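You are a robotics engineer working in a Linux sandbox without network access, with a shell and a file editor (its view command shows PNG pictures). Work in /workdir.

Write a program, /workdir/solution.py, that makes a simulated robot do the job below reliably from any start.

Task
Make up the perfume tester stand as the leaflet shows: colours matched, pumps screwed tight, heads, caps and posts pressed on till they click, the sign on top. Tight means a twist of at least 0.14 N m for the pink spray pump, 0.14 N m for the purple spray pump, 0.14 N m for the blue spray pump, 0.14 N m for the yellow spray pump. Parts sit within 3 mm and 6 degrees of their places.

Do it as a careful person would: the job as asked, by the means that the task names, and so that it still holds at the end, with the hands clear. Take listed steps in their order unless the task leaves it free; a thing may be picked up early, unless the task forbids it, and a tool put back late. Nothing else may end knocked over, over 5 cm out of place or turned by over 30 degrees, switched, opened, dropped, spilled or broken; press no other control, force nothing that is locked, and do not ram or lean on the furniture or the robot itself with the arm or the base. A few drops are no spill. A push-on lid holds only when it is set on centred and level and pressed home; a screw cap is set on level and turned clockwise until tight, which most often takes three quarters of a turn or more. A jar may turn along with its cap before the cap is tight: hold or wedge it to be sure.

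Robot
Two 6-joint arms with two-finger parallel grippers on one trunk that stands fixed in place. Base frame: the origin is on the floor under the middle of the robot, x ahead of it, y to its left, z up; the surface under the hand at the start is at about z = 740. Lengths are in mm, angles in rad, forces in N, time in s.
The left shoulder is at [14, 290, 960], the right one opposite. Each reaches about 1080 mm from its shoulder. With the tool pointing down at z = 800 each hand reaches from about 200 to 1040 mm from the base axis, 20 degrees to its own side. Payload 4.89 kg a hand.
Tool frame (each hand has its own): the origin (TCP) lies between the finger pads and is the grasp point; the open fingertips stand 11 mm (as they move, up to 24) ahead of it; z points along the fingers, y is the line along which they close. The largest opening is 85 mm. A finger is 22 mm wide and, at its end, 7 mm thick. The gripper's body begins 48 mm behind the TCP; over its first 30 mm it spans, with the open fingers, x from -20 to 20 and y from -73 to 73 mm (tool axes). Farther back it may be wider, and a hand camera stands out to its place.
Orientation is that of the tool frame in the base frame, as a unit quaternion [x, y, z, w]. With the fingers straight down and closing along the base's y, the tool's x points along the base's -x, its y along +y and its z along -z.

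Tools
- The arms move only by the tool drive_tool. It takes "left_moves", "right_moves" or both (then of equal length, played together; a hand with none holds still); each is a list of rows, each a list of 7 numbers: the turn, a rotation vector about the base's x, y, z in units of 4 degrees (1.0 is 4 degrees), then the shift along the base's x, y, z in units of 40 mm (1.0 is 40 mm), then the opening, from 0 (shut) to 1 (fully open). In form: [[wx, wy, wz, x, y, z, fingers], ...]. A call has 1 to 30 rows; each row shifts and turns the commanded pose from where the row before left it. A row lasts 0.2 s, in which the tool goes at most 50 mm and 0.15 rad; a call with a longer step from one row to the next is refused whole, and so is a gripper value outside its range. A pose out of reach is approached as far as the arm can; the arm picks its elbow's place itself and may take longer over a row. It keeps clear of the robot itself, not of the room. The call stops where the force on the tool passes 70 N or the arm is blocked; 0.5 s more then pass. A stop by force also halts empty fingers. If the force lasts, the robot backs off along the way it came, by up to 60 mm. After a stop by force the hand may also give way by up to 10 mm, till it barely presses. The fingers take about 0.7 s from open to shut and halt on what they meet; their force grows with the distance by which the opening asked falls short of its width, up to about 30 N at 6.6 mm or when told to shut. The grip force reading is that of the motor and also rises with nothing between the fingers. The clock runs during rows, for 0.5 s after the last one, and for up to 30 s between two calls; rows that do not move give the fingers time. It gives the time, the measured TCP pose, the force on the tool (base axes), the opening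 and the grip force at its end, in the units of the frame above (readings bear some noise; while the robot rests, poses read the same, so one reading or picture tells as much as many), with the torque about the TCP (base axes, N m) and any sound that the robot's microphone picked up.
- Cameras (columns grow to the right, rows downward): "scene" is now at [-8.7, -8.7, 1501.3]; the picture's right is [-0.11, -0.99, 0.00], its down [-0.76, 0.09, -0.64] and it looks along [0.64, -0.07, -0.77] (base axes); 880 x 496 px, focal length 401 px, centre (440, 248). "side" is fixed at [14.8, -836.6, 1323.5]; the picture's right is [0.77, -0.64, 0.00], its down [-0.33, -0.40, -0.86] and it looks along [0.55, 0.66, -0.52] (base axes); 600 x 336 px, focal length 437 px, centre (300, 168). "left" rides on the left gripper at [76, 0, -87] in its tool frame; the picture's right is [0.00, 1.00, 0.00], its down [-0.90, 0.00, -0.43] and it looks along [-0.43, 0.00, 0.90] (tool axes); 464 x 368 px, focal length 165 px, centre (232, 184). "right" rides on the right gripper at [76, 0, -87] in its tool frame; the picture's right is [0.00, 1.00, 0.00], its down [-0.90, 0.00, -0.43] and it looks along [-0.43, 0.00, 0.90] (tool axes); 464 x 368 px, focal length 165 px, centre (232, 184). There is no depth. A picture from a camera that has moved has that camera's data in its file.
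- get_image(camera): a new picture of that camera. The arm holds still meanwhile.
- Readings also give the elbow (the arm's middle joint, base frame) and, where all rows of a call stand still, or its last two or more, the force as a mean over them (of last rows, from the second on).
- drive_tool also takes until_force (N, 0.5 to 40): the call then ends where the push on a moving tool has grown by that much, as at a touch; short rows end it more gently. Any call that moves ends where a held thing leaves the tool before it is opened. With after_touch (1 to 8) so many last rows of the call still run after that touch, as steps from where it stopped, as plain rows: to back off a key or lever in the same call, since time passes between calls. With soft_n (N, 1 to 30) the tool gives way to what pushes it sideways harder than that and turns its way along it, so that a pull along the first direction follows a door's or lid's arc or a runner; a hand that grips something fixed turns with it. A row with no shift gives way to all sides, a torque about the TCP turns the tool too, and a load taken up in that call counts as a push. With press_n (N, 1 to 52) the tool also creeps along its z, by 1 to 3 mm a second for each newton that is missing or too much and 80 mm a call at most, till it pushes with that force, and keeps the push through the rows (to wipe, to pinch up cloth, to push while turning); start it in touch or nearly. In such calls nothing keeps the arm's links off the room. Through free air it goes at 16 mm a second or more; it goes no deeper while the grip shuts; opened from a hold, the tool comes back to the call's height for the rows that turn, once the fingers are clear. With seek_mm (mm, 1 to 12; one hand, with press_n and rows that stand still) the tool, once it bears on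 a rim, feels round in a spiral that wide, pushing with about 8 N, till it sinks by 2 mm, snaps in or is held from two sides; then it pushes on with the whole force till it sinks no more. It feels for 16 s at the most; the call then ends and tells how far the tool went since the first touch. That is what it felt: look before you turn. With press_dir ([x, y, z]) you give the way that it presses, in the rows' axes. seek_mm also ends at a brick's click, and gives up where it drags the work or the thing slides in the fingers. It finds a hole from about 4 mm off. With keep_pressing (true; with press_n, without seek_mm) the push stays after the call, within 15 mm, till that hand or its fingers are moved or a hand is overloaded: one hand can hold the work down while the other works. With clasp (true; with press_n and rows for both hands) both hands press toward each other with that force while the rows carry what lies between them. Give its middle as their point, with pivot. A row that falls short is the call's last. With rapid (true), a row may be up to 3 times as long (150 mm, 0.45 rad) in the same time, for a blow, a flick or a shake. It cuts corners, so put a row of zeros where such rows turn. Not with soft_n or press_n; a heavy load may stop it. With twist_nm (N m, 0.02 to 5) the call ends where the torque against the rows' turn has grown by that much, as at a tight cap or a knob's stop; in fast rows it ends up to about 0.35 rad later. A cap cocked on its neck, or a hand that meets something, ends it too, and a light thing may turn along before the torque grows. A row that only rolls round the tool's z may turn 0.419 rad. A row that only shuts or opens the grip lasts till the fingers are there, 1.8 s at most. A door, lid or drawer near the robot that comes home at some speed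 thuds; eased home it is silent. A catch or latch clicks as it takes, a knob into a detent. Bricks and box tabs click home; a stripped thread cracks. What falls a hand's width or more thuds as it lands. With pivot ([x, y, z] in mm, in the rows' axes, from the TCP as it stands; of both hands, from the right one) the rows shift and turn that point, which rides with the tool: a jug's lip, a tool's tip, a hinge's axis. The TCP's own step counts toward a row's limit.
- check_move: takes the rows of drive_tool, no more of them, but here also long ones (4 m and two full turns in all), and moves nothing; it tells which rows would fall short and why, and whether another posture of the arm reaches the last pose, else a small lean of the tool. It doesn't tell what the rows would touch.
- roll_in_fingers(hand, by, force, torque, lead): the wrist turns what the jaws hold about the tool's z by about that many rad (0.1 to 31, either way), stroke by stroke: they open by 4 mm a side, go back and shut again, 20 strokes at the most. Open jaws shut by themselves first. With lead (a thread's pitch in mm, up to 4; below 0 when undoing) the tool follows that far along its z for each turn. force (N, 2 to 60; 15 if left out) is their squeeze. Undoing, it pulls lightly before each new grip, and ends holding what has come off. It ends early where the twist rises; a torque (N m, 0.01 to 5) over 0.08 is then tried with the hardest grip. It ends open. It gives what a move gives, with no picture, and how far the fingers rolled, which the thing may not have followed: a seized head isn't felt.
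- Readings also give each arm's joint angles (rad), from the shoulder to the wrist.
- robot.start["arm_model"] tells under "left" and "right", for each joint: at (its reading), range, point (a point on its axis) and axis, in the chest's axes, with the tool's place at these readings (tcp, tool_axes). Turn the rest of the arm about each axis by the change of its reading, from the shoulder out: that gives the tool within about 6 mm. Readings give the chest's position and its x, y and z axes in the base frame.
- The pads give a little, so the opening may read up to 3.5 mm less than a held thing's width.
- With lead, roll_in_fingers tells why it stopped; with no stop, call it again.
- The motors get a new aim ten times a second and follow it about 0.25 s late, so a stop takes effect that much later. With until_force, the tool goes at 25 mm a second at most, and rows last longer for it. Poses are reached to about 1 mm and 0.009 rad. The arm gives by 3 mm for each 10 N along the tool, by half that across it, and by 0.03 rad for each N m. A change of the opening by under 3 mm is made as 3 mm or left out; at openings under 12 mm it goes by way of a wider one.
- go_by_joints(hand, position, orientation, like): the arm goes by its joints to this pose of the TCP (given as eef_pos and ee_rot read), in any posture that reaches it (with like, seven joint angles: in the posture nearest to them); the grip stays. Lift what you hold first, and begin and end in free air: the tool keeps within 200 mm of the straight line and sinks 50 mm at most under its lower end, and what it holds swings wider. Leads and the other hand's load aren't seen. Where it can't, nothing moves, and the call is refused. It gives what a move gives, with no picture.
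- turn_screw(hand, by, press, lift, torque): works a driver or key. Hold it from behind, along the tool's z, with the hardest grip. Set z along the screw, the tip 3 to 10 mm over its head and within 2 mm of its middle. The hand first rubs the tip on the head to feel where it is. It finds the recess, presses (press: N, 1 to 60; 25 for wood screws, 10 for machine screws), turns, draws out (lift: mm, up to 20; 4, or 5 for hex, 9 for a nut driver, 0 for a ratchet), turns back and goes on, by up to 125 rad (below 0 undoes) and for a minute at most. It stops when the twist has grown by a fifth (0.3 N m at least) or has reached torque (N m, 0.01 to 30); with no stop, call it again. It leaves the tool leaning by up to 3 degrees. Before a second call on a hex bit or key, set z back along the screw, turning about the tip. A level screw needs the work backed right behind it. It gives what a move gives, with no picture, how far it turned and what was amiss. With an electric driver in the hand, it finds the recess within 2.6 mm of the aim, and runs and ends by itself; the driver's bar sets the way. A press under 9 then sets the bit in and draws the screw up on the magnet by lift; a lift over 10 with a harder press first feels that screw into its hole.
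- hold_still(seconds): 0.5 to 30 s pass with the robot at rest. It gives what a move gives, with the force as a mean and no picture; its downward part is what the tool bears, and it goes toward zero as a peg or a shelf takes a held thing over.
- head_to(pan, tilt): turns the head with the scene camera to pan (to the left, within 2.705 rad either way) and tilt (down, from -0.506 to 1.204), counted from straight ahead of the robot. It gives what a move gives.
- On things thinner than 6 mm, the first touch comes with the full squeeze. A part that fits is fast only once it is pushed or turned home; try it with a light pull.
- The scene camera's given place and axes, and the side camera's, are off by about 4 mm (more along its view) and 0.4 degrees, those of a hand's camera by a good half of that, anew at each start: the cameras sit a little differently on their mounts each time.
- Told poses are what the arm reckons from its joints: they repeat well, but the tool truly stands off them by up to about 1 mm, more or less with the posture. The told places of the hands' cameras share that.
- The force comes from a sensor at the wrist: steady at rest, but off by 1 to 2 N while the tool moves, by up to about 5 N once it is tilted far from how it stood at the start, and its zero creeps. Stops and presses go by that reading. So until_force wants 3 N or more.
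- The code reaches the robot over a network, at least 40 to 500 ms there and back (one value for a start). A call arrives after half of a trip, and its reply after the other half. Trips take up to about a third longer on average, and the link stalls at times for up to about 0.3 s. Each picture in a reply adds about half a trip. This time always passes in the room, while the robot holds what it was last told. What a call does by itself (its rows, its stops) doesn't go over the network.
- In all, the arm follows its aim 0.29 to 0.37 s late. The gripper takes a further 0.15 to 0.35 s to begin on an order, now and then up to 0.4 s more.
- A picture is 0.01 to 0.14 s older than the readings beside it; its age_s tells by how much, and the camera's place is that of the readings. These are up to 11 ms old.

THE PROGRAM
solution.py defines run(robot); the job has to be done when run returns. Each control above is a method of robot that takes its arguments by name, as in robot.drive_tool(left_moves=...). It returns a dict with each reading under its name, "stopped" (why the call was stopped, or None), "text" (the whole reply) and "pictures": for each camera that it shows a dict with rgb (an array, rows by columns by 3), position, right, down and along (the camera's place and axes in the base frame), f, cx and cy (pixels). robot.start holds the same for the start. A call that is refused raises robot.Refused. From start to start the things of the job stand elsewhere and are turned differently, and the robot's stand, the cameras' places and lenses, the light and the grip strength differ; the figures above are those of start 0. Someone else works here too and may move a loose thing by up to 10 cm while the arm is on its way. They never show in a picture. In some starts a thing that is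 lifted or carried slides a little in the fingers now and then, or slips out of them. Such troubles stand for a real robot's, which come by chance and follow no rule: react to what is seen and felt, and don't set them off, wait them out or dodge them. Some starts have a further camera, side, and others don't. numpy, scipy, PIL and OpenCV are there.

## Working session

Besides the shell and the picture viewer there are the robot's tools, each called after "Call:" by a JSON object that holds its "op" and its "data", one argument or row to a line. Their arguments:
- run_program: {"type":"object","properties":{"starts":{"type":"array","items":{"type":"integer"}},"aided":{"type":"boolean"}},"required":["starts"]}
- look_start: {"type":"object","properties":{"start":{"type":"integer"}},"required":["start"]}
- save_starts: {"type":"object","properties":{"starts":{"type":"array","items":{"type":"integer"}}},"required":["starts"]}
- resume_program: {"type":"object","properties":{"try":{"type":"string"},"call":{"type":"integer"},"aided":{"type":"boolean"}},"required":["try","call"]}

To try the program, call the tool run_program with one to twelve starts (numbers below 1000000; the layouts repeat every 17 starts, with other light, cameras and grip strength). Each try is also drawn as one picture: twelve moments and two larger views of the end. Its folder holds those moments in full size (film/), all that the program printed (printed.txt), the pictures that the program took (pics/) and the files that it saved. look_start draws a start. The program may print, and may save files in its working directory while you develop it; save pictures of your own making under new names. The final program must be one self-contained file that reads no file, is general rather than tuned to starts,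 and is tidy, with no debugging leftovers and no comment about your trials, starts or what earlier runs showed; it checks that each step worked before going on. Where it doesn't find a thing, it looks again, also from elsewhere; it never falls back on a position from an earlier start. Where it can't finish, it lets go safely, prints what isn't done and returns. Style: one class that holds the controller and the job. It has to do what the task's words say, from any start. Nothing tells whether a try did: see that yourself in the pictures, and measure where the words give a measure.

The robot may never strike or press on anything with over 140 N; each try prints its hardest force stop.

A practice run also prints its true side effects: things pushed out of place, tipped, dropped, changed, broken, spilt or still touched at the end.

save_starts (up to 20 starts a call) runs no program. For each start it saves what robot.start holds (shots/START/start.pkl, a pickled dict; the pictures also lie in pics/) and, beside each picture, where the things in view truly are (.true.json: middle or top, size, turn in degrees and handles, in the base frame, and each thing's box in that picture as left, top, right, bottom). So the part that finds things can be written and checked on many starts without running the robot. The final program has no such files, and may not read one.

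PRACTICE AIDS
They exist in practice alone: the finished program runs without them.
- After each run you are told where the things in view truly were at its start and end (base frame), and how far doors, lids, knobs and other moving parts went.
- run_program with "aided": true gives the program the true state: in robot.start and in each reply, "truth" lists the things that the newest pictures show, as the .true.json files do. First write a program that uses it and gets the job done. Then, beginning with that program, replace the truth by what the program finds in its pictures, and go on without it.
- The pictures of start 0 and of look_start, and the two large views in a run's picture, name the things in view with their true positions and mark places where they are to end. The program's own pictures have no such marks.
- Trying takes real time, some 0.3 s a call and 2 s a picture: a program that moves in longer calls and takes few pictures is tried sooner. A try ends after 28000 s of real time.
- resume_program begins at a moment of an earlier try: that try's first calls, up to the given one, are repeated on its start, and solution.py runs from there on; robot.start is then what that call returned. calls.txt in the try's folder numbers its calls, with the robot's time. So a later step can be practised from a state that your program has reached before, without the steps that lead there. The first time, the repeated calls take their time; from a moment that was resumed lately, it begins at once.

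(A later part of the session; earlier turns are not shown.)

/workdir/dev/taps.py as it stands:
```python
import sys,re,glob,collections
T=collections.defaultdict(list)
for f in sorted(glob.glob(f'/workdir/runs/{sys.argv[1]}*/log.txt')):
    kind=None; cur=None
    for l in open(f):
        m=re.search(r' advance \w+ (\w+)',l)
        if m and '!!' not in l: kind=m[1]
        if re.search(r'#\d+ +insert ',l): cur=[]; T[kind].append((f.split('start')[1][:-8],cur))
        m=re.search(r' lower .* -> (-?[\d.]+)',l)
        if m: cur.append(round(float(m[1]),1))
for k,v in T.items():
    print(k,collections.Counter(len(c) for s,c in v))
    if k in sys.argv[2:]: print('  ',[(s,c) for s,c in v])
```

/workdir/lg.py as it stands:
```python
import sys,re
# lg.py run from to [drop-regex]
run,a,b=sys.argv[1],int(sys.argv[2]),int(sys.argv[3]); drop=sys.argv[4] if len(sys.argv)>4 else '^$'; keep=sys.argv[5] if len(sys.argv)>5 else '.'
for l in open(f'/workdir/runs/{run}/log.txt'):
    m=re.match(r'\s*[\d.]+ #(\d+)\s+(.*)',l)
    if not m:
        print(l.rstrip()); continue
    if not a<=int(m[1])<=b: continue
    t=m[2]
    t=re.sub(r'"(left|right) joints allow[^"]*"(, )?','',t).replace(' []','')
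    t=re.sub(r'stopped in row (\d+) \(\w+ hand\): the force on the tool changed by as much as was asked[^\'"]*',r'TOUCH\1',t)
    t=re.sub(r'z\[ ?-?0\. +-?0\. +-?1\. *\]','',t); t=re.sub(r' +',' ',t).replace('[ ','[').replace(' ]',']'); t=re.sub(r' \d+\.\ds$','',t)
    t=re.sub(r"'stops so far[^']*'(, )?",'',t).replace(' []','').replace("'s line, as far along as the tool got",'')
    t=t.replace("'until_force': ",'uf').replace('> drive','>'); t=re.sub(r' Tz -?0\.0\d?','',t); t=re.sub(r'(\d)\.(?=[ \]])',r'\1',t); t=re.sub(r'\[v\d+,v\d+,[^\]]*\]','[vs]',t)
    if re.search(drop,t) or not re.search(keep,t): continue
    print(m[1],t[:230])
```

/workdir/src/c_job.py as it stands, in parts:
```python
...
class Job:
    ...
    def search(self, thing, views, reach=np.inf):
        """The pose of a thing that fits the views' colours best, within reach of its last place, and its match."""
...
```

Call:
{"op": "run_program", "data": {
  "starts": [50,37,43,40,36,27,28,29,25,32,30,39],
  "aided": true
}}

```text
start 50: the program ran to its end; ended at 1513 s after 603 calls; force stops 0; side effects: none; picture: runs/017_start50/film.png
truly, at the start (base frame, mm): tester stand middle [678.0, 11.0, 755.0], turned 176.0 degrees; pink perfume bottle middle [567.0, 392.0, 782.0], turned -90.0 degrees; purple perfume bottle middle [925.0, 138.0, 782.0], turned -112.0 degrees; blue perfume bottle middle [703.0, 500.0, 782.0], turned -144.0 degrees; yellow perfume bottle middle [640.0, 325.0, 782.0], turned -32.0 degrees; scent sign middle [872.0, -25.0, 765.0], turned 92.0 degrees; pink spray pump middle [927.0, -371.0, 755.0], turned 39.0 degrees; pink spray head middle [635.0, -424.0, 748.0], turned 137.0 degrees; pink dust cap middle [840.0, -460.0, 756.0],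 turned 152.0 degrees; purple spray pump middle [870.0, -251.0, 755.0], turned -77.0 degrees; purple spray head middle [626.0, -306.0, 748.0], turned -134.0 degrees; purple dust cap middle [925.0, -167.0, 756.0], turned -34.0 degrees; blue spray pump middle [666.0, -221.0, 755.0], turned -100.0 degrees; blue spray head middle [835.0, -505.0, 748.0], turned 133.0 degrees; blue dust cap middle [706.0, -316.0, 756.0], turned 84.0 degrees; yellow spray pump middle [594.0, -217.0, 755.0], turned -104.0 degrees
truly, at the end (base frame, mm): tester stand middle [678.0, 11.0, 755.0], turned 176.0 degrees; pink perfume bottle middle [783.0, 27.0, 790.0], turned -4.0 degrees; purple perfume bottle middle [715.0, 33.0, 790.0], turned -94.0 degrees; blue perfume bottle middle [644.0, 37.0, 790.0], turned 176.0 degrees; yellow perfume bottle middle [574.0, 42.0, 790.0], turned -4.0 degrees; scent sign middle [674.0, -36.0, 910.0], turned -4.0 degrees; pink spray pump middle [783.0, 27.0, 809.0], turned -51.0 degrees; pink dust cap middle [783.0, 27.0, 855.0], turned -19.0 degrees; purple spray pump middle [715.0, 33.0, 809.0], turned 108.0 degrees; purple dust cap middle [715.0, 33.0, 855.0], turned 70.0 degrees; blue spray pump middle [644.0, 37.0, 809.0], turned -90.0 degrees; blue dust cap middle [644.0, 37.0, 855.0], turned 119.0 degrees; yellow spray pump middle [574.0, 42.0, 809.0], turned -125.0 degrees; yellow dust cap middle [574.0, 42.0, 855.0], turned -25.0 degrees; brass post middle [794.0, -46.0, 830.0], turned -54.0 degrees; brass post middle [554.0, -28.0, 830.0], turned -114.0 degrees
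yellow pump: it isn't fast yet
The stand is made up.

start 37: the program ran to its end; ended at 1581 s after 620 calls; force stops 0; side effects: none; picture: runs/017_start37/film.png
truly, at the start (base frame, mm): tester stand middle [661.0, -84.0, 755.0], turned -90.0 degrees; pink perfume bottle middle [949.0, 255.0, 782.0], turned 93.0 degrees; purple perfume bottle middle [578.0, 305.0, 782.0], turned 80.0 degrees; blue perfume bottle middle [550.0, 126.0, 782.0], turned -92.0 degrees; yellow perfume bottle middle [795.0, 360.0, 782.0], turned 123.0 degrees; scent sign middle [847.0, -46.0, 765.0], turned -112.0 degrees; pink spray pump middle [788.0, -580.0, 755.0], turned -69.0 degrees; pink spray head middle [571.0, -491.0, 748.0], turned 90.0 degrees; pink dust cap middle [534.0, -11.0, 756.0], turned -152.0 degrees; purple spray pump middle [699.0, -463.0, 755.0], turned -152.0 degrees; purple spray head middle [594.0, -607.0, 748.0], turned -178.0 degrees; purple dust cap middle [855.0, -429.0, 756.0], turned -174.0 degrees; blue spray pump middle [530.0, -195.0, 755.0], turned -133.0 degrees; blue spray head middle [831.0, -361.0, 748.0], turned 42.0 degrees; blue dust cap middle [697.0, -377.0, 756.0], turned -54.0 degrees; yellow spray pump middle [625.0, -285.0, 755.0], turned -54.0 degrees
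truly, at the end (base frame, mm): tester stand middle [661.0, -84.0, 755.0], turned -90.0 degrees; pink perfume bottle middle [637.0, 21.0, 790.0], turned 1.0 degrees; purple perfume bottle middle [637.0, -49.0, 790.0], turned 92.0 degrees; blue perfume bottle middle [638.0, -119.0, 790.0], turned -89.0 degrees; yellow perfume bottle middle [638.0, -188.0, 790.0], turned 90.0 degrees; scent sign middle [710.0, -84.0, 910.0], turned -90.0 degrees; pink spray pump middle [637.0, 21.0, 809.0], turned -177.0 degrees; pink spray head middle [637.0, 21.0, 856.0], turned -143.0 degrees; pink dust cap middle [637.0, 21.0, 855.0], turned 43.0 degrees; purple spray pump middle [637.0, -49.0, 809.0], turned -177.0 degrees; purple dust cap middle [637.0, -49.0, 855.0], turned -65.0 degrees; blue spray pump middle [638.0, -119.0, 809.0], turned 180.0 degrees; blue spray head middle [638.0, -119.0, 856.0], turned -21.0 degrees; blue dust cap middle [638.0, -119.0, 855.0], turned 59.0 degrees; yellow spray pump middle [638.0, -188.0, 809.0], turned -178.0 degrees; yellow spray head middle [639.0, -188.0, 856.0], turned 121.0 degrees
purple cap: it has moved
The stand is made up.

start 43: the program ran to its end; ended at 1545 s after 654 calls; force stops 0; side effects: none; picture: runs/017_start43/film.png
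truly, at the start (base frame, mm): tester stand middle [473.0, -118.0, 755.0], turned -101.0 degrees; pink perfume bottle middle [429.0, 175.0, 782.0], turned -84.0 degrees; purple perfume bottle middle [460.0, 239.0, 782.0], turned -146.0 degrees; blue perfume bottle middle [552.0, 181.0, 782.0], turned 16.0 degrees; yellow perfume bottle middle [685.0, 83.0, 782.0], turned 6.0 degrees; scent sign middle [653.0, -83.0, 765.0], turned -72.0 degrees; pink spray pump middle [501.0, -479.0, 755.0], turned 118.0 degrees; pink spray head middle [413.0, -427.0, 748.0], turned -130.0 degrees; pink dust cap middle [478.0, -374.0, 756.0], turned -115.0 degrees; purple spray pump middle [704.0, -433.0, 755.0], turned 88.0 degrees; purple spray head middle [437.0, -480.0, 748.0], turned 0.0 degrees; purple dust cap middle [535.0, -314.0, 756.0], turned -161.0 degrees; blue spray pump middle [712.0, -294.0, 755.0], turned -37.0 degrees; blue spray head middle [440.0, -591.0, 748.0], turned 104.0 degrees; blue dust cap middle [347.0, -438.0, 756.0], turned -62.0 degrees; yellow spray pump middle [690.0, -562.0, 755.0], turned 57.0 degrees
truly, at the end (base frame, mm): tester stand middle [473.0, -117.0, 755.0], turned -101.0 degrees; pink perfume bottle middle [470.0, -9.0, 790.0], turned -101.0 degrees; purple perfume bottle middle [457.0, -78.0, 790.0], turned 79.0 degrees; blue perfume bottle middle [442.0, -147.0, 790.0], turned -101.0 degrees; yellow perfume bottle middle [431.0, -215.0, 790.0], turned -11.0 degrees; scent sign middle [521.0, -127.0, 910.0], turned -101.0 degrees; pink spray pump middle [470.0, -9.0, 809.0], turned -157.0 degrees; pink spray head middle [470.0, -9.0, 856.0], turned 26.0 degrees; pink dust cap middle [470.0, -9.0, 855.0], turned -51.0 degrees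; purple spray pump middle [457.0, -78.0, 809.0], turned -173.0 degrees; purple spray head middle [457.0, -78.0, 856.0], turned 47.0 degrees; purple dust cap middle [457.0, -78.0, 855.0], turned -32.0 degrees; blue spray pump middle [442.0, -147.0, 809.0], turned 163.0 degrees; blue spray head middle [442.0, -147.0, 856.0], turned 16.0 degrees; blue dust cap middle [442.0, -147.0, 855.0], turned 49.0 degrees; yellow spray pump middle [431.0, -215.0, 810.0], turned 180.0 degrees
The stand is made up.

start 40: the program ran to its end; ended at 1475 s after 609 calls; force stops 0; side effects: none; picture: runs/017_start40/film.png
truly, at the start (base frame, mm): tester stand middle [706.0, -164.0, 755.0], turned -78.0 degrees; pink perfume bottle middle [616.0, 310.0, 782.0], turned -113.0 degrees; purple perfume bottle middle [704.0, 90.0, 782.0], turned 18.0 degrees; blue perfume bottle middle [575.0, -118.0, 782.0], turned -74.0 degrees; yellow perfume bottle middle [534.0, 80.0, 782.0], turned -51.0 degrees; scent sign middle [879.0, 27.0, 765.0], turned -84.0 degrees; pink spray pump middle [556.0, -301.0, 755.0], turned -78.0 degrees; pink spray head middle [600.0, -397.0, 748.0], turned -51.0 degrees; pink dust cap middle [852.0, -220.0, 756.0], turned 40.0 degrees; purple spray pump middle [500.0, -612.0, 755.0], turned -81.0 degrees; purple spray head middle [835.0, -321.0, 748.0], turned -44.0 degrees; purple dust cap middle [830.0, -566.0, 756.0], turned 125.0 degrees; blue spray pump middle [910.0, -581.0, 755.0], turned 148.0 degrees; blue spray head middle [708.0, -583.0, 748.0], turned -179.0 degrees; blue dust cap middle [501.0, -161.0, 756.0], turned -139.0 degrees; yellow spray pump middle [528.0, -411.0, 755.0], turned 34.0 degrees
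truly, at the end (base frame, mm): tester stand middle [706.0, -164.0, 755.0], turned -79.0 degrees; pink perfume bottle middle [662.0, -66.0, 790.0], turned -169.0 degrees; purple perfume bottle middle [675.0, -135.0, 790.0], turned -78.0 degrees; blue perfume bottle middle [689.0, -203.0, 790.0], turned -79.0 degrees; yellow perfume bottle middle [702.0, -271.0, 790.0], turned -169.0 degrees; scent sign middle [753.0, -154.0, 910.0], turned -79.0 degrees; pink spray pump middle [662.0, -66.0, 809.0], turned 179.0 degrees; pink spray head middle [662.0, -66.0, 856.0], turned 133.0 degrees; pink dust cap middle [662.0, -66.0, 855.0], turned 30.0 degrees; purple spray pump middle [675.0, -135.0, 809.0], turned 172.0 degrees; purple spray head middle [675.0, -135.0, 856.0], turned 56.0 degrees; purple dust cap middle [675.0, -135.0, 855.0], turned 125.0 degrees; blue spray pump middle [689.0, -203.0, 809.0], turned -168.0 degrees; blue dust cap middle [689.0, -203.0, 855.0], turned 48.0 degrees; yellow spray pump middle [702.0, -271.0, 809.0], turned -167.0 degrees; yellow spray head middle [702.0, -271.0, 856.0], turned -98.0 degrees
The stand is made up.

start 36: the program ran to its end; ended at 1725 s after 648 calls; force stops 0; side effects: none; picture: runs/017_start36/film.png
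truly, at the start (base frame, mm): tester stand middle [662.0, -50.0, 755.0], turned -90.0 degrees; pink perfume bottle middle [831.0, 130.0, 782.0], turned 81.0 degrees; purple perfume bottle middle [541.0, 196.0, 782.0], turned 79.0 degrees; blue perfume bottle middle [554.0, 118.0, 782.0], turned 37.0 degrees; yellow perfume bottle middle [651.0, 181.0, 782.0], turned 45.0 degrees; scent sign middle [836.0, -51.0, 765.0], turned 127.0 degrees; pink spray pump middle [555.0, -52.0, 754.0], turned -10.0 degrees; pink spray head middle [574.0, -399.0, 748.0], turned -43.0 degrees; pink dust cap middle [542.0, -261.0, 756.0], turned 40.0 degrees; purple spray pump middle [783.0, -226.0, 755.0], turned -45.0 degrees; purple spray head middle [913.0, -277.0, 748.0], turned -179.0 degrees; purple dust cap middle [675.0, -367.0, 756.0], turned -83.0 degrees; blue spray pump middle [539.0, 18.0, 754.0], turned 160.0 degrees; blue spray head middle [608.0, -328.0, 748.0], turned -95.0 degrees; blue dust cap middle [564.0, -489.0, 756.0], turned -98.0 degrees; yellow spray pump middle [676.0, -271.0, 755.0], turned -62.0 degrees
truly, at the end (base frame, mm): tester stand middle [662.0, -50.0, 755.0], turned -90.0 degrees; pink perfume bottle middle [639.0, 56.0, 790.0], turned 90.0 degrees; purple perfume bottle middle [639.0, -15.0, 790.0], turned -90.0 degrees; blue perfume bottle middle [638.0, -85.0, 790.0], turned -90.0 degrees; yellow perfume bottle middle [638.0, -154.0, 790.0], turned 0.0 degrees; scent sign middle [711.0, -51.0, 910.0], turned -90.0 degrees; pink spray pump middle [639.0, 56.0, 809.0], turned 159.0 degrees; pink spray head middle [639.0, 56.0, 856.0], turned -11.0 degrees; pink dust cap middle [639.0, 56.0, 855.0], turned -162.0 degrees; purple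 spray pump middle [639.0, -15.0, 809.0], turned -158.0 degrees; purple spray head middle [639.0, -15.0, 856.0], turned -89.0 degrees; purple dust cap middle [639.0, -15.0, 855.0], turned -83.0 degrees; blue spray pump middle [638.0, -85.0, 809.0], turned -164.0 degrees; blue spray head middle [638.0, -85.0, 856.0], turned 133.0 degrees; blue dust cap middle [638.0, -85.0, 855.0], turned -4.0 degrees; yellow spray pump middle [638.0, -154.0, 809.0], turned 146.0 degrees
blue pump: it doesn't go in
blue pump: it doesn't go in
pink pump: it has moved
The stand is made up.

start 27: the program ran to its end; ended at 1464 s after 606 calls; force stops 0; side effects: none; picture: runs/017_start27/film.png
truly, at the start (base frame, mm): tester stand middle [509.0, -46.0, 755.0], turned 84.0 degrees; pink perfume bottle middle [676.0, 136.0, 782.0], turned 78.0 degrees; purple perfume bottle middle [514.0, 153.0, 782.0], turned 145.0 degrees; blue perfume bottle middle [388.0, -204.0, 782.0], turned -158.0 degrees; yellow perfume bottle middle [516.0, 412.0, 782.0], turned 89.0 degrees; scent sign middle [746.0, -21.0, 765.0], turned -59.0 degrees; pink spray pump middle [561.0, -291.0, 755.0], turned -59.0 degrees; pink spray head middle [528.0, -415.0, 748.0], turned 46.0 degrees; pink dust cap middle [595.0, -455.0, 756.0], turned -13.0 degrees; purple spray pump middle [455.0, -346.0, 755.0], turned 114.0 degrees; purple spray head middle [760.0, -196.0, 748.0], turned -75.0 degrees; purple dust cap middle [437.0, -487.0, 756.0], turned -154.0 degrees; blue spray pump middle [756.0, -251.0, 755.0], turned -176.0 degrees; blue spray head middle [867.0, -443.0, 748.0], turned 163.0 degrees; blue dust cap middle [675.0, -202.0, 756.0], turned -10.0 degrees; yellow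 spray pump middle [575.0, -572.0, 755.0], turned 140.0 degrees
truly, at the end (base frame, mm): tester stand middle [508.0, -45.0, 755.0], turned 84.0 degrees; pink perfume bottle middle [523.0, -152.0, 790.0], turned -96.0 degrees; purple perfume bottle middle [529.0, -82.0, 790.0], turned 175.0 degrees; blue perfume bottle middle [536.0, -13.0, 790.0], turned -6.0 degrees; yellow perfume bottle middle [543.0, 56.0, 790.0], turned 84.0 degrees; scent sign middle [462.0, -40.0, 910.0], turned -96.0 degrees; pink spray pump middle [523.0, -152.0, 809.0], turned -178.0 degrees; pink spray head middle [523.0, -152.0, 856.0], turned 6.0 degrees; pink dust cap middle [523.0, -152.0, 855.0], turned -82.0 degrees; purple spray pump middle [529.0, -82.0, 809.0], turned -105.0 degrees; purple spray head middle [529.0, -82.0, 856.0], turned -31.0 degrees; purple dust cap middle [529.0, -82.0, 855.0], turned -96.0 degrees; blue spray pump middle [536.0, -13.0, 809.0], turned 176.0 degrees; blue dust cap middle [536.0, -13.0, 855.0], turned -50.0 degrees; yellow spray pump middle [543.0, 56.0, 809.0], turned -163.0 degrees; yellow spray head middle [543.0, 56.0, 856.0], turned 177.0 degrees
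yellow bottle: stopped in row 9 (left hand): the held thing left the tool; the commanded pose is now the measured one
The stand is made up.

start 28: the program ran to its end; ended at 1747 s after 672 calls; force stops 0; side effects: none; picture: runs/017_start28/film.png
truly, at the start (base frame, mm): tester stand middle [676.0, -90.0, 755.0], turned 99.0 degrees; pink perfume bottle middle [591.0, 193.0, 782.0], turned -57.0 degrees; purple perfume bottle middle [585.0, 112.0, 782.0], turned -83.0 degrees; blue perfume bottle middle [518.0, 43.0, 782.0], turned 127.0 degrees; yellow perfume bottle middle [828.0, 179.0, 782.0], turned -70.0 degrees; scent sign middle [825.0, -58.0, 765.0], turned -84.0 degrees; pink spray pump middle [908.0, -384.0, 755.0], turned -1.0 degrees; pink spray head middle [533.0, -318.0, 748.0], turned 177.0 degrees; pink dust cap middle [589.0, -532.0, 756.0], turned -69.0 degrees; purple spray pump middle [877.0, -519.0, 755.0], turned -75.0 degrees; purple spray head middle [672.0, -286.0, 748.0], turned -103.0 degrees; purple dust cap middle [500.0, -521.0, 756.0], turned -24.0 degrees; blue spray pump middle [828.0, -257.0, 755.0], turned -153.0 degrees; blue spray head middle [492.0, -450.0, 748.0], turned -87.0 degrees; blue dust cap middle [534.0, -234.0, 756.0], turned 114.0 degrees; yellow spray pump middle [604.0, -436.0, 755.0], turned -92.0 degrees
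truly, at the end (base frame, mm): tester stand middle [675.0, -91.0, 755.0], turned 100.0 degrees; pink perfume bottle middle [717.0, -190.0, 790.0], turned -80.0 degrees; purple perfume bottle middle [705.0, -122.0, 790.0], turned -80.0 degrees; blue perfume bottle middle [692.0, -51.0, 790.0], turned -170.0 degrees; yellow perfume bottle middle [681.0, 16.0, 790.0], turned 99.0 degrees; scent sign middle [627.0, -98.0, 910.0], turned -80.0 degrees; pink spray pump middle [717.0, -190.0, 809.0], turned -89.0 degrees; pink spray head middle [717.0, -190.0, 856.0], turned 134.0 degrees; pink dust cap middle [717.0, -190.0, 855.0], turned -56.0 degrees; purple spray pump middle [705.0, -122.0, 809.0], turned -160.0 degrees; purple spray head middle [705.0, -122.0, 856.0], turned -13.0 degrees; purple dust cap middle [705.0, -122.0, 855.0], turned -78.0 degrees; blue spray pump middle [692.0, -51.0, 809.0], turned 167.0 degrees; blue spray head middle [692.0, -51.0, 856.0], turned -33.0 degrees; blue dust cap middle [692.0, -51.0, 855.0], turned 163.0 degrees; yellow spray pump middle [681.0, 16.0, 809.0], turned -150.0 degrees
yellow bottle: stopped in row 8 (left hand): the held thing left the tool; the commanded pose is now the measured one
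The stand is made up.

start 29: the program ran to its end; ended at 1373 s after 547 calls; force stops 0; side effects: none; picture: runs/017_start29/film.png
truly, at the start (base frame, mm): tester stand middle [527.0, -113.0, 755.0], turned -93.0 degrees; pink perfume bottle middle [645.0, 284.0, 782.0], turned 160.0 degrees; purple perfume bottle middle [711.0, 75.0, 782.0], turned 130.0 degrees; blue perfume bottle middle [413.0, 56.0, 782.0], turned -80.0 degrees; yellow perfume bottle middle [584.0, 107.0, 782.0], turned 158.0 degrees; scent sign middle [788.0, -26.0, 765.0], turned -85.0 degrees; pink spray pump middle [672.0, -101.0, 755.0], turned 56.0 degrees; pink spray head middle [409.0, -481.0, 748.0], turned -102.0 degrees; pink dust cap middle [687.0, -252.0, 756.0], turned -57.0 degrees; purple spray pump middle [744.0, -241.0, 755.0], turned 101.0 degrees; purple spray head middle [534.0, -329.0, 748.0], turned -134.0 degrees; purple dust cap middle [529.0, -621.0, 756.0], turned -9.0 degrees; blue spray pump middle [503.0, -430.0, 755.0], turned -119.0 degrees; blue spray head middle [720.0, -622.0, 748.0], turned 56.0 degrees; blue dust cap middle [409.0, -255.0, 756.0], turned -97.0 degrees; yellow spray pump middle [542.0, -556.0, 755.0], turned 171.0 degrees
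truly, at the end (base frame, mm): tester stand middle [527.0, -113.0, 755.0], turned -93.0 degrees; pink perfume bottle middle [507.0, -8.0, 790.0], turned 87.0 degrees; purple perfume bottle middle [504.0, -78.0, 790.0], turned 88.0 degrees; blue perfume bottle middle [501.0, -148.0, 790.0], turned 177.0 degrees; yellow perfume bottle middle [498.0, -217.0, 790.0], turned -92.0 degrees; scent sign middle [575.0, -115.0, 910.0], turned -92.0 degrees; pink spray pump middle [507.0, -8.0, 809.0], turned 145.0 degrees; pink spray head middle [507.0, -8.0, 856.0], turned 1.0 degrees; pink dust cap middle [507.0, -8.0, 855.0], turned 47.0 degrees; purple spray pump middle [504.0, -78.0, 809.0], turned -17.0 degrees; purple spray head middle [504.0, -78.0, 856.0], turned 156.0 degrees; purple dust cap middle [504.0, -78.0, 855.0], turned 151.0 degrees; blue spray pump middle [501.0, -148.0, 809.0], turned -107.0 degrees; blue dust cap middle [501.0, -148.0, 855.0], turned 54.0 degrees; yellow spray pump middle [498.0, -217.0, 809.0], turned -27.0 degrees; yellow spray head middle [498.0, -217.0, 856.0], turned 10.0 degrees
The stand is made up.

start 25: the program ran to its end; ended at 1398 s after 564 calls; force stops 0; side effects: none; picture: runs/017_start25/film.png
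truly, at the start (base frame, mm): tester stand middle [644.0, 31.0, 755.0], turned -100.0 degrees; pink perfume bottle middle [664.0, 306.0, 782.0], turned 148.0 degrees; purple perfume bottle middle [593.0, 287.0, 782.0], turned 65.0 degrees; blue perfume bottle middle [506.0, 30.0, 782.0], turned -22.0 degrees; yellow perfume bottle middle [737.0, 240.0, 782.0], turned -108.0 degrees; scent sign middle [852.0, 176.0, 765.0], turned -97.0 degrees; pink spray pump middle [598.0, -219.0, 755.0], turned 135.0 degrees; pink spray head middle [518.0, -192.0, 748.0], turned -141.0 degrees; pink dust cap middle [668.0, -308.0, 756.0], turned 37.0 degrees; purple spray pump middle [863.0, -153.0, 755.0], turned 171.0 degrees; purple spray head middle [501.0, -102.0, 748.0], turned 51.0 degrees; purple dust cap middle [943.0, -367.0, 756.0], turned -178.0 degrees; blue spray pump middle [581.0, -404.0, 755.0], turned -15.0 degrees; blue spray head middle [856.0, -256.0, 748.0], turned -40.0 degrees; blue dust cap middle [780.0, 70.0, 756.0], turned -6.0 degrees; yellow spray pump middle [509.0, -280.0, 755.0], turned -38.0 degrees
truly, at the end (base frame, mm): tester stand middle [645.0, 31.0, 755.0], turned -100.0 degrees; pink perfume bottle middle [638.0, 139.0, 790.0], turned 80.0 degrees; purple perfume bottle middle [626.0, 70.0, 790.0], turned 81.0 degrees; blue perfume bottle middle [615.0, 0.0, 790.0], turned 170.0 degrees; yellow perfume bottle middle [603.0, -67.0, 790.0], turned 170.0 degrees; scent sign middle [692.0, 23.0, 910.0], turned -100.0 degrees; pink spray pump middle [638.0, 139.0, 809.0], turned -171.0 degrees; pink spray head middle [638.0, 139.0, 856.0], turned 172.0 degrees; pink dust cap middle [638.0, 139.0, 855.0], turned 61.0 degrees; purple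 spray pump middle [626.0, 70.0, 809.0], turned 171.0 degrees; purple dust cap middle [626.0, 70.0, 855.0], turned 68.0 degrees; blue spray pump middle [615.0, 0.0, 809.0], turned 173.0 degrees; blue spray head middle [615.0, 0.0, 856.0], turned 91.0 degrees; blue dust cap middle [615.0, 0.0, 855.0], turned 80.0 degrees; yellow spray pump middle [603.0, -67.0, 809.0], turned -82.0 degrees; yellow spray head middle [603.0, -67.0, 856.0], turned 56.0 degrees
The stand is made up.

start 32: the program ran to its end; ended at 1646 s after 589 calls; force stops 0; side effects: none; picture: runs/017_start32/film.png
truly, at the start (base frame, mm): tester stand middle [537.0, -47.0, 755.0], turned -138.0 degrees; pink perfume bottle middle [496.0, 140.0, 782.0], turned 122.0 degrees; purple perfume bottle middle [569.0, 207.0, 782.0], turned -15.0 degrees; blue perfume bottle middle [405.0, 232.0, 782.0], turned 93.0 degrees; yellow perfume bottle middle [646.0, 404.0, 782.0], turned 141.0 degrees; scent sign middle [751.0, 38.0, 765.0], turned 103.0 degrees; pink spray pump middle [618.0, -313.0, 755.0], turned 115.0 degrees; pink spray head middle [423.0, -284.0, 748.0], turned 137.0 degrees; pink dust cap middle [594.0, -401.0, 756.0], turned -81.0 degrees; purple spray pump middle [498.0, -360.0, 755.0], turned 136.0 degrees; purple spray head middle [411.0, -490.0, 748.0], turned -42.0 degrees; purple dust cap middle [550.0, -474.0, 756.0], turned -2.0 degrees; blue spray pump middle [827.0, -443.0, 755.0], turned -146.0 degrees; blue spray head middle [402.0, -325.0, 748.0], turned -66.0 degrees; blue dust cap middle [517.0, -252.0, 756.0], turned -63.0 degrees; yellow spray pump middle [744.0, -328.0, 755.0], turned 175.0 degrees
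truly, at the end (base frame, mm): tester stand middle [537.0, -47.0, 755.0], turned -138.0 degrees; pink perfume bottle middle [600.0, 41.0, 790.0], turned 134.0 degrees; purple perfume bottle middle [548.0, -6.0, 790.0], turned -47.0 degrees; blue perfume bottle middle [495.0, -52.0, 790.0], turned -137.0 degrees; yellow perfume bottle middle [443.0, -98.0, 790.0], turned 42.0 degrees; scent sign middle [569.0, -82.0, 910.0], turned 42.0 degrees; pink spray pump middle [600.0, 41.0, 809.0], turned 126.0 degrees; pink dust cap middle [600.0, 41.0, 855.0], turned -145.0 degrees; purple spray pump middle [548.0, -6.0, 809.0], turned -42.0 degrees; purple spray head middle [548.0, -6.0, 856.0], turned -164.0 degrees; purple dust cap middle [548.0, -6.0, 855.0], turned -34.0 degrees; blue spray pump middle [495.0, -52.0, 809.0], turned 152.0 degrees; blue spray head middle [495.0, -52.0, 856.0], turned 30.0 degrees; blue dust cap middle [495.0, -52.0, 855.0], turned -176.0 degrees; yellow spray pump middle [443.0, -98.0, 809.0], turned -105.0 degrees; yellow spray head middle [443.0, -98.0, 856.0], turned -45.0 degrees
The stand is made up.

start 30: the program ran to its end; ended at 1424 s after 562 calls; force stops 0; side effects: none; picture: runs/017_start30/film.png
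truly, at the start (base frame, mm): tester stand middle [435.0, -109.0, 755.0], turned -90.0 degrees; pink perfume bottle middle [564.0, 24.0, 782.0], turned 86.0 degrees; purple perfume bottle middle [402.0, 120.0, 782.0], turned -159.0 degrees; blue perfume bottle middle [683.0, 214.0, 782.0], turned 92.0 degrees; yellow perfume bottle middle [734.0, 300.0, 782.0], turned -41.0 degrees; scent sign middle [723.0, -1.0, 765.0], turned 78.0 degrees; pink spray pump middle [580.0, -109.0, 755.0], turned 107.0 degrees; pink spray head middle [639.0, -163.0, 748.0], turned -57.0 degrees; pink dust cap middle [397.0, -363.0, 756.0], turned -121.0 degrees; purple spray pump middle [863.0, -423.0, 755.0], turned 97.0 degrees; purple spray head middle [838.0, -332.0, 748.0], turned -127.0 degrees; purple dust cap middle [597.0, -299.0, 756.0], turned -87.0 degrees; blue spray pump middle [757.0, -460.0, 755.0], turned -21.0 degrees; blue spray head middle [563.0, -183.0, 748.0], turned 161.0 degrees; blue dust cap middle [501.0, -396.0, 756.0], turned -5.0 degrees; yellow spray pump middle [763.0, -195.0, 755.0], turned -12.0 degrees
truly, at the end (base frame, mm): tester stand middle [435.0, -109.0, 755.0], turned -90.0 degrees; pink perfume bottle middle [411.0, -3.0, 790.0], turned 89.0 degrees; purple perfume bottle middle [411.0, -73.0, 790.0], turned 180.0 degrees; blue perfume bottle middle [411.0, -144.0, 790.0], turned -89.0 degrees; yellow perfume bottle middle [410.0, -213.0, 790.0], turned -179.0 degrees; scent sign middle [483.0, -109.0, 910.0], turned 90.0 degrees; pink spray pump middle [411.0, -3.0, 809.0], turned -62.0 degrees; pink spray head middle [411.0, -3.0, 856.0], turned -9.0 degrees; pink dust cap middle [411.0, -3.0, 855.0], turned -158.0 degrees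; purple spray pump middle [411.0, -73.0, 809.0], turned -16.0 degrees; purple dust cap middle [411.0, -73.0, 855.0], turned -8.0 degrees; blue spray pump middle [411.0, -144.0, 809.0], turned -83.0 degrees; blue spray head middle [411.0, -144.0, 857.0], turned -43.0 degrees; blue dust cap middle [411.0, -144.0, 855.0], turned -96.0 degrees; yellow spray pump middle [410.0, -213.0, 809.0], turned -67.0 degrees; yellow spray head middle [410.0, -213.0, 856.0], turned -86.0 degrees
The stand is made up.

start 39: the program ran to its end; ended at 1381 s after 573 calls; force stops 0; side effects: none; picture: runs/017_start39/film.png
truly, at the start (base frame, mm): tester stand middle [583.0, 10.0, 755.0], turned -64.0 degrees; pink perfume bottle middle [775.0, 395.0, 782.0], turned -133.0 degrees; purple perfume bottle middle [581.0, 253.0, 782.0], turned 126.0 degrees; blue perfume bottle middle [495.0, 400.0, 782.0], turned 34.0 degrees; yellow perfume bottle middle [560.0, 538.0, 782.0], turned 85.0 degrees; scent sign middle [784.0, -13.0, 765.0], turned -71.0 degrees; pink spray pump middle [551.0, -369.0, 755.0], turned -111.0 degrees; pink spray head middle [615.0, -414.0, 748.0], turned -6.0 degrees; pink dust cap middle [429.0, -144.0, 756.0], turned 94.0 degrees; purple spray pump middle [487.0, -244.0, 755.0], turned 77.0 degrees; purple spray head middle [648.0, -519.0, 748.0], turned -133.0 degrees; purple dust cap middle [612.0, -307.0, 756.0], turned 85.0 degrees; blue spray pump middle [486.0, -370.0, 755.0], turned -98.0 degrees; blue spray head middle [650.0, -190.0, 748.0], turned -84.0 degrees; blue dust cap middle [555.0, -220.0, 756.0], turned -130.0 degrees; yellow spray pump middle [831.0, -452.0, 755.0], turned -162.0 degrees
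truly, at the end (base frame, mm): tester stand middle [583.0, 10.0, 755.0], turned -64.0 degrees; pink perfume bottle middle [516.0, 94.0, 790.0], turned -153.0 degrees; purple perfume bottle middle [547.0, 31.0, 790.0], turned 116.0 degrees; blue perfume bottle middle [577.0, -32.0, 790.0], turned -64.0 degrees; yellow perfume bottle middle [608.0, -95.0, 790.0], turned 26.0 degrees; scent sign middle [626.0, 31.0, 910.0], turned -64.0 degrees; pink spray pump middle [516.0, 94.0, 809.0], turned -139.0 degrees; pink spray head middle [516.0, 94.0, 856.0], turned 103.0 degrees; pink dust cap middle [516.0, 94.0, 855.0], turned -64.0 degrees; purple spray pump middle [547.0, 31.0, 809.0], turned -153.0 degrees; purple spray head middle [547.0, 31.0, 856.0], turned 81.0 degrees; purple dust cap middle [547.0, 31.0, 855.0], turned 136.0 degrees; blue spray pump middle [577.0, -32.0, 809.0], turned -136.0 degrees; blue spray head middle [577.0, -32.0, 856.0], turned 25.0 degrees; blue dust cap middle [577.0, -32.0, 855.0], turned 5.0 degrees; yellow spray pump middle [608.0, -95.0, 809.0], turned -138.0 degrees
The stand is made up.
```

```bash
cd /workdir && export OMP_NUM_THREADS=1; python dev/taps.py 017 post sign; grep -ho "heard: [a-z ,]*" runs/017*/log.txt | sort | uniq -c; cat > dev/rolls.py <<'E'
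import sys,re,glob
for f in sorted(glob.glob(f'/workdir/runs/{sys.argv[1]}*/log.txt')):
    out=[]; 
    for l in open(f):
        if re.search(r'#\d+ +screw ',l): out.append([])
        if '> roll_' in l:
            m=re.search(r'rolled[^\d-]*(-?[\d.]+)',l); t=re.search(r'([\d.]+) N m',l)
            out[-1].append((m and float(m[1]),'torque asked' in l))
        if (m:=re.search(r'inspect \w+ pump (\w+) h (\S+)',l)) and out: out[-1].append(m[2]+m[1][0])
    print(f.split('start')[1][:-8],[ (round(sum(a[0] or 0 for a in o if type(a) is tuple),1),[a[1] for a in o if type(a) is tuple][-1:],*[a for a in o if type(a) is str]) for o in out])
E
python dev/rolls.py 017; grep -m3 "> roll_" runs/017_start50/log.txt | cut -c1-600
```

```text
bottle Counter({1: 48, 0: 2})
pump Counter({1: 50})
head Counter({1: 48})
cap Counter({1: 37, 3: 5, 2: 3, 5: 2, 19: 1})
post Counter({1: 23, 2: 1})
   [('25', [0.3]), ('25', [0.6]), ('27', [0.8]), ('27', [0.8]), ('28', [0.4]), ('28', [-1.6]), ('29', [0.7]), ('29', [-1.2]), ('30', [0.8]), ('30', [0.8]), ('32', [0.8]), ('32', [0.5]), ('36', [0.6]), ('36', [-1.2]), ('37', [0.4]), ('37', [0.5]), ('39', [0.9]), ('39', [0.5]), ('40', [0.4]), ('40', [0.0]), ('43', [0.6]), ('43', [19.9, 0.9]), ('50', [1.0]), ('50', [0.4])]
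sign Counter({1: 8, 2: 2, 4: 1, 5: 1})
   [('25', [-0.3]), ('27', [-0.2]), ('28', [20.2, 21.2, 17.2, 3.0]), ('29', [21.0, -0.7]), ('30', [-0.7]), ('32', [-0.5]), ('36', [3.1]), ('37', [-0.3]), ('39', [-0.3]), ('40', [-0.5]), ('43', [22.2, 21.6, 22.5, 23.2, -0.7]), ('50', [18.8, -0.0])]
    120 heard: snap
      2 heard: thud
25 [(18.9, [True], '7.38T', '0.62T'), (18.9, [True], '6.58T', '-0.34T'), (18.9, [True], '6.38T', '-0.22T'), (18.6, [True], '8.80T', '-0.50T')]
27 [(18.9, [True], '6.04T', '-0.60T'), (17.9, [True], '4.85T', '-0.66T'), (18.7, [True], '9.50T', '0.40T'), (18.9, [True], '8.28T', '-0.90T')]
28 [(18.6, [True], '6.35T', '-0.11T'), (18.6, [True], '6.41T', '-0.41T'), (18.9, [True], '9.66T', '-0.00F'), (18.7, [True], '10.24T', '-0.23T')]
29 [(18.6, [True], '6.23T', '-0.30T'), (18.7, [True], '6.15T', '-0.57T'), (18.8, [True], '6.41T', '-0.54T'), (18.9, [True], '6.15T', '-0.69T')]
30 [(18.3, [True], '8.79T', '0.90T'), (18.2, [True], '8.40T', '-0.42T'), (18.7, [True], '6.96T', '0.85T'), (18.5, [True], '7.22T', '-0.32T')]
32 [(18.6, [True], '8.78T', '-0.72T'), (18.5, [True], '6.62T', '-0.45T'), (18.8, [True], '8.53T', '-0.31T'), (18.6, [True], '9.85T', '0.40T')]
36 [(18.9, [True], '9.11T', '-0.27T'), (18.6, [True], '7.27T', '-0.48T'), (19.0, [True], '6.20T', '-0.23T'), (18.9, [True], '4.94T', '-0.25T')]
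37 [(18.7, [True], '6.21T', '-0.61T'), (18.7, [True], '4.48T', '-0.54T'), (18.8, [True], '5.92T', '-0.62T'), (18.1, [True], '5.82T', '0.48T')]
39 [(18.9, [True], '6.28T', '-0.19T'), (18.9, [True], '9.44T', '2.42T'), (18.7, [True], '7.51T', '0.73T'), (18.9, [True], '8.48T', '-0.49T')]
40 [(18.7, [True], '10.50F', '-0.13T'), (18.9, [True], '10.50F', '0.01T'), (18.8, [True], '5.62T', '-0.34T'), (18.7, [True], '8.48T', '-0.54T')]
43 [(17.7, [True], '4.23T', '-0.10T'), (18.7, [True], '7.64T', '-0.72T'), (17.8, [True], '8.65T', '-0.44T'), (18.9, [True], '8.21T', '-0.42T')]
50 [(18.9, [True], '6.40T', '4.50T'), (0.0, [True], '0.39T', '-0.40T'), (18.5, [True], '6.11T', '-0.41T'), (18.9, [True], '10.88T', '-0.36T'), (18.7, [True], '8.47T', '-0.79T')]
 305.9 #154   > roll_ r 0 {'by': 8, 'force': 30, 'torque': 0.2, 'lead': 3} [574.3, 42.0, 850.0] F [0.1, -0.1, 0.3] Tz 0.0 w 41.9 0.1 ['fingers rolled: 7.994', 'strokes: 4']
 336.4 #155   > roll_ r 0 {'by': 8, 'force': 30, 'torque': 0.2, 'lead': 3} [575.3, 43.0, 846.7] F [0.1, -0.1, -0.3] Tz 0.01 w 41.5 0.0 ['fingers rolled: 7.994', 'strokes: 4']
 377.6 #156   > roll_ r 0 {'by': 8, 'force': 30, 'torque': 0.2, 'lead': 3} [575.8, 43.4, 846.1] F [-0.1, 0.6, -0.4] Tz 0.0 w 41.9 0.0 ['fingers rolled: 2.95', 'strokes: 4', 'stopped: the twist at the wrist rose to the torque asked for']
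```

```bash
cd /workdir && n=$(grep "isn't fast yet" runs/017_start50/log.txt | head -1 | sed 's/.*#\([0-9]*\).*/\1/'); python lg.py 017_start50 $((n-22)) $((n+14)) 'search|the stand \[' | cut -c1-250
```

```text
137 > r 2 [584.4, -254.0, 770.3] F [-1.2, -0.8, -0.8] Tz -0.1 w 28.8 40.0
138 look 46
138 best_fit yellow pump [v46] sup 0.89 col 0.87 d[-0.97 0.47 0.03] r[0 0 -0.06]
139 > r 3 [584.4, -254.2, 800.4] F [-0.2, -0.9, -1.6] w 28.8 39.9
139 insert right [573.93 43.27 820]y55.8
140 > r 28 [564.8, 29.5, 936.0] F [-2.1, -0.2, -2.8] Tz -0.24 w 28.8 39.9
141 look 47
141 best_fit yellow pump [v47] sup 0.91 col 0.65 d[0.02 0.04 -0.29] r[0.02 0.03 -0]
141 below yellow bottle sup 0.95
141 sight_seat yellow pump [0.96 -0.58 0]
142 > r 2 [564.9, 28.5, 926.7] F [-2.2, 0.3, -2.2] Tz -0.3 w 28.8 39.7
143 look 48
143 best_fit yellow pump [v48] sup 0.93 col 0.63 d[-0.04 0.07 -0.08] r[0.02 0.04 0]
143 below yellow bottle sup 0.93
143 sight_seat yellow pump [0.95 -0.51 0]
144 > r 3 {uf4} [565.0, 28.4, 922.9] F [-1.7, 0.1, -2.4] Tz -0.22 w 28.8 40.0
145 > r 17 {uf4} [564.8, 28.2, 862.0] F [-2.0, -0.4, -2.2] Tz -0.21 w 28.8 39.9
146 > r 9 {uf4} [564.8, 28.3, 856.2] F [-2.5, 0.2, -1.1] Tz -0.33 w 28.8 40.3 ["TOUCH8"]
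146 lower right [574.44 41.32 820]y55.7 -> 9.53
146 release right
147 > r 2 [564.8, 28.3, 856.2] F [-2.7, 0.0, -1.8] Tz -0.32 w 38.1 0.1
148 > r 4 [542.6, -3.6, 878.9] F [-1.6, 0.4, -2.5] Tz -0.26 w 38.1 0.1
148 screw yellow pump
148 from_above yellow pump 4 42
149 > r 12 [573.7, 42.1, 902.0] F [0.3, -0.2, 0.0] w 41.9 0.1
150 look 49
150 below yellow bottle sup 0.85
150 sight_seat yellow pump [0.54 0.32 0]
150 best_fit yellow pump [v49] sup 0.77 col 0.33 d[0.51 0.39 6.4] r[-0 0 -0]
150 inspect yellow pump True h 6.40
151 > r 3 [575.0, 40.9, 884.1] F [0.2, 0.1, 0.0] w 41.9 0.1
152 > r 9 {uf6} [574.8, 41.8, 852.9] F [-0.2, -0.1, -0.2] w 41.9 0.1
153 > r 2 [574.8, 41.8, 853.1] F [-0.1, -0.4, -0.1] w 27.9 40.4
154 > roll_ r 0 {'by': 8, 'force': 30, 'torque': 0.2, 'lead': 3} [574.3, 42.0, 850.0] F [0.1, -0.1, 0.3] w 41.9 0.1 ['fingers rolled: 7.994', 'strokes: 4']
155 > roll_ r 0 {'by': 8, 'force': 30, 'torque': 0.2, 'lead': 3} [575.3, 43.0, 846.7] F [0.1, -0.1, -0.3] w 41.5 0.0 ['fingers rolled: 7.994', 'strokes: 4']
156 > roll_ r 0 {'by': 8, 'force': 30, 'torque': 0.2, 'lead': 3} [575.8, 43.4, 846.1] F [-0.1, 0.6, -0.4] w 41.9 0.0 ['fingers rolled: 2.95', 'strokes: 4', 'stopped: the twist at the wrist rose to the torque asked for']
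157 > r 2 [575.8, 43.4, 846.1] F [0.1, 0.4, -0.5] w 45.3 0.1
157 release right
158 > r 5 [576.3, 43.7, 890.9] F [0.2, -0.1, -1.1] w 45.3 0.0
159 look 50
159 below yellow bottle sup 0.84
159 sight_seat yellow pump [0.54 -0.46 0]
159 best_fit yellow pump [v50] sup 0.61 col 0.45 d[-0.2 -0.11 4.5] r[-0 -0 -0]
159 inspect yellow pump True h 4.50
159 !! advance RuntimeError("it isn't fast yet")
159 recover 
159 release right
160 > r 5 [576.6, 44.8, 935.6] F [-0.1, -0.6, -0.4] w 45.3 0.1
160 advance yellow pump None
160 screw yellow pump
160 from_above yellow pump 4 42
161 > r 7 [574.4, 42.2, 895.9] F [-0.4, 0.0, 0.0] w 41.9 0.1
162 look 51
162 below yellow bottle sup 0.79
162 sight_seat yellow pump [0.73 -0.02 0]
162 best_fit yellow pump [v51] sup 0.75 col 0.38 d[-0.02 -0 0.39] r[0 -0 -0]
162 inspect yellow pump True h 0.39
163 > r 3 [575.2, 41.3, 876.8] F [0.1, -0.1, 0.1] w 41.9 0.1
164 > r 9 {uf6} [575.7, 41.2, 847.4] F [0.0, 0.5, 0.0] w 41.9 0.0
165 > r 2 [575.7, 41.3, 847.6] F [-0.1, 0.8, 0.1] w 29.1 39.7
166 > roll_ r 0 {'by': 8, 'force': 30, 'torque': 0.2, 'lead': 3} [575.6, 41.3, 847.5] F [0.0, -0.2, -0.4] w 43.7 0.1 ['fingers rolled: 0.017', 'strokes: 2', 'stopped: the twist at the wrist rose to the torque asked for']
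167 > r 2 [575.6, 41.3, 847.5] F [-0.1, -0.3, -0.4] w 43.7 0.0
167 release right
168 > r 4 [575.3, 41.7, 892.8] F [0.1, -0.3, -1.2] w 43.7 0.2
169 look 52
169 below yellow bottle sup 0.86
169 sight_seat yellow pump [1 -0.29 0]
169 best_fit yellow pump [v52] sup 0.77 col 0.45 d[-0.11 -0.04 -0.4] r[0 -0 0]
169 inspect yellow pump True h -0.40
169 advance blue pump plan(blue pump right cost=7.1 w=29.4 lean=-60 at=[658.48 -257.48 770.18]z[0.08 0.49 -0.87]y-99.7)
169 fetch plan(blue pump right cost=7.1 w=29.4 lean=-60 at=[658.48 -257.48 770.18]z[0.08 0.49 -0.87]y-99.7)
170 > r 24 [649.3, -306.4, 856.7] F [-0.5, -0.2, -1.3] w 37.5 0.1
171 look 53
171 best_fit blue pump [v53] sup 0.87 col 0.79 d[0.93 -0.39 0] r[-0 -0 -0.28]
171 sight blue pump right -> True
172 > r 2 {uf5} [651.7, -301.6, 848.1] F [-1.0, -0.2, -0.8] w 37.5 0.0
173 > r 13 {uf5} [656.2, -272.4, 796.3] F [-0.2, -0.5, -1.0] w 37.5 0.2
```

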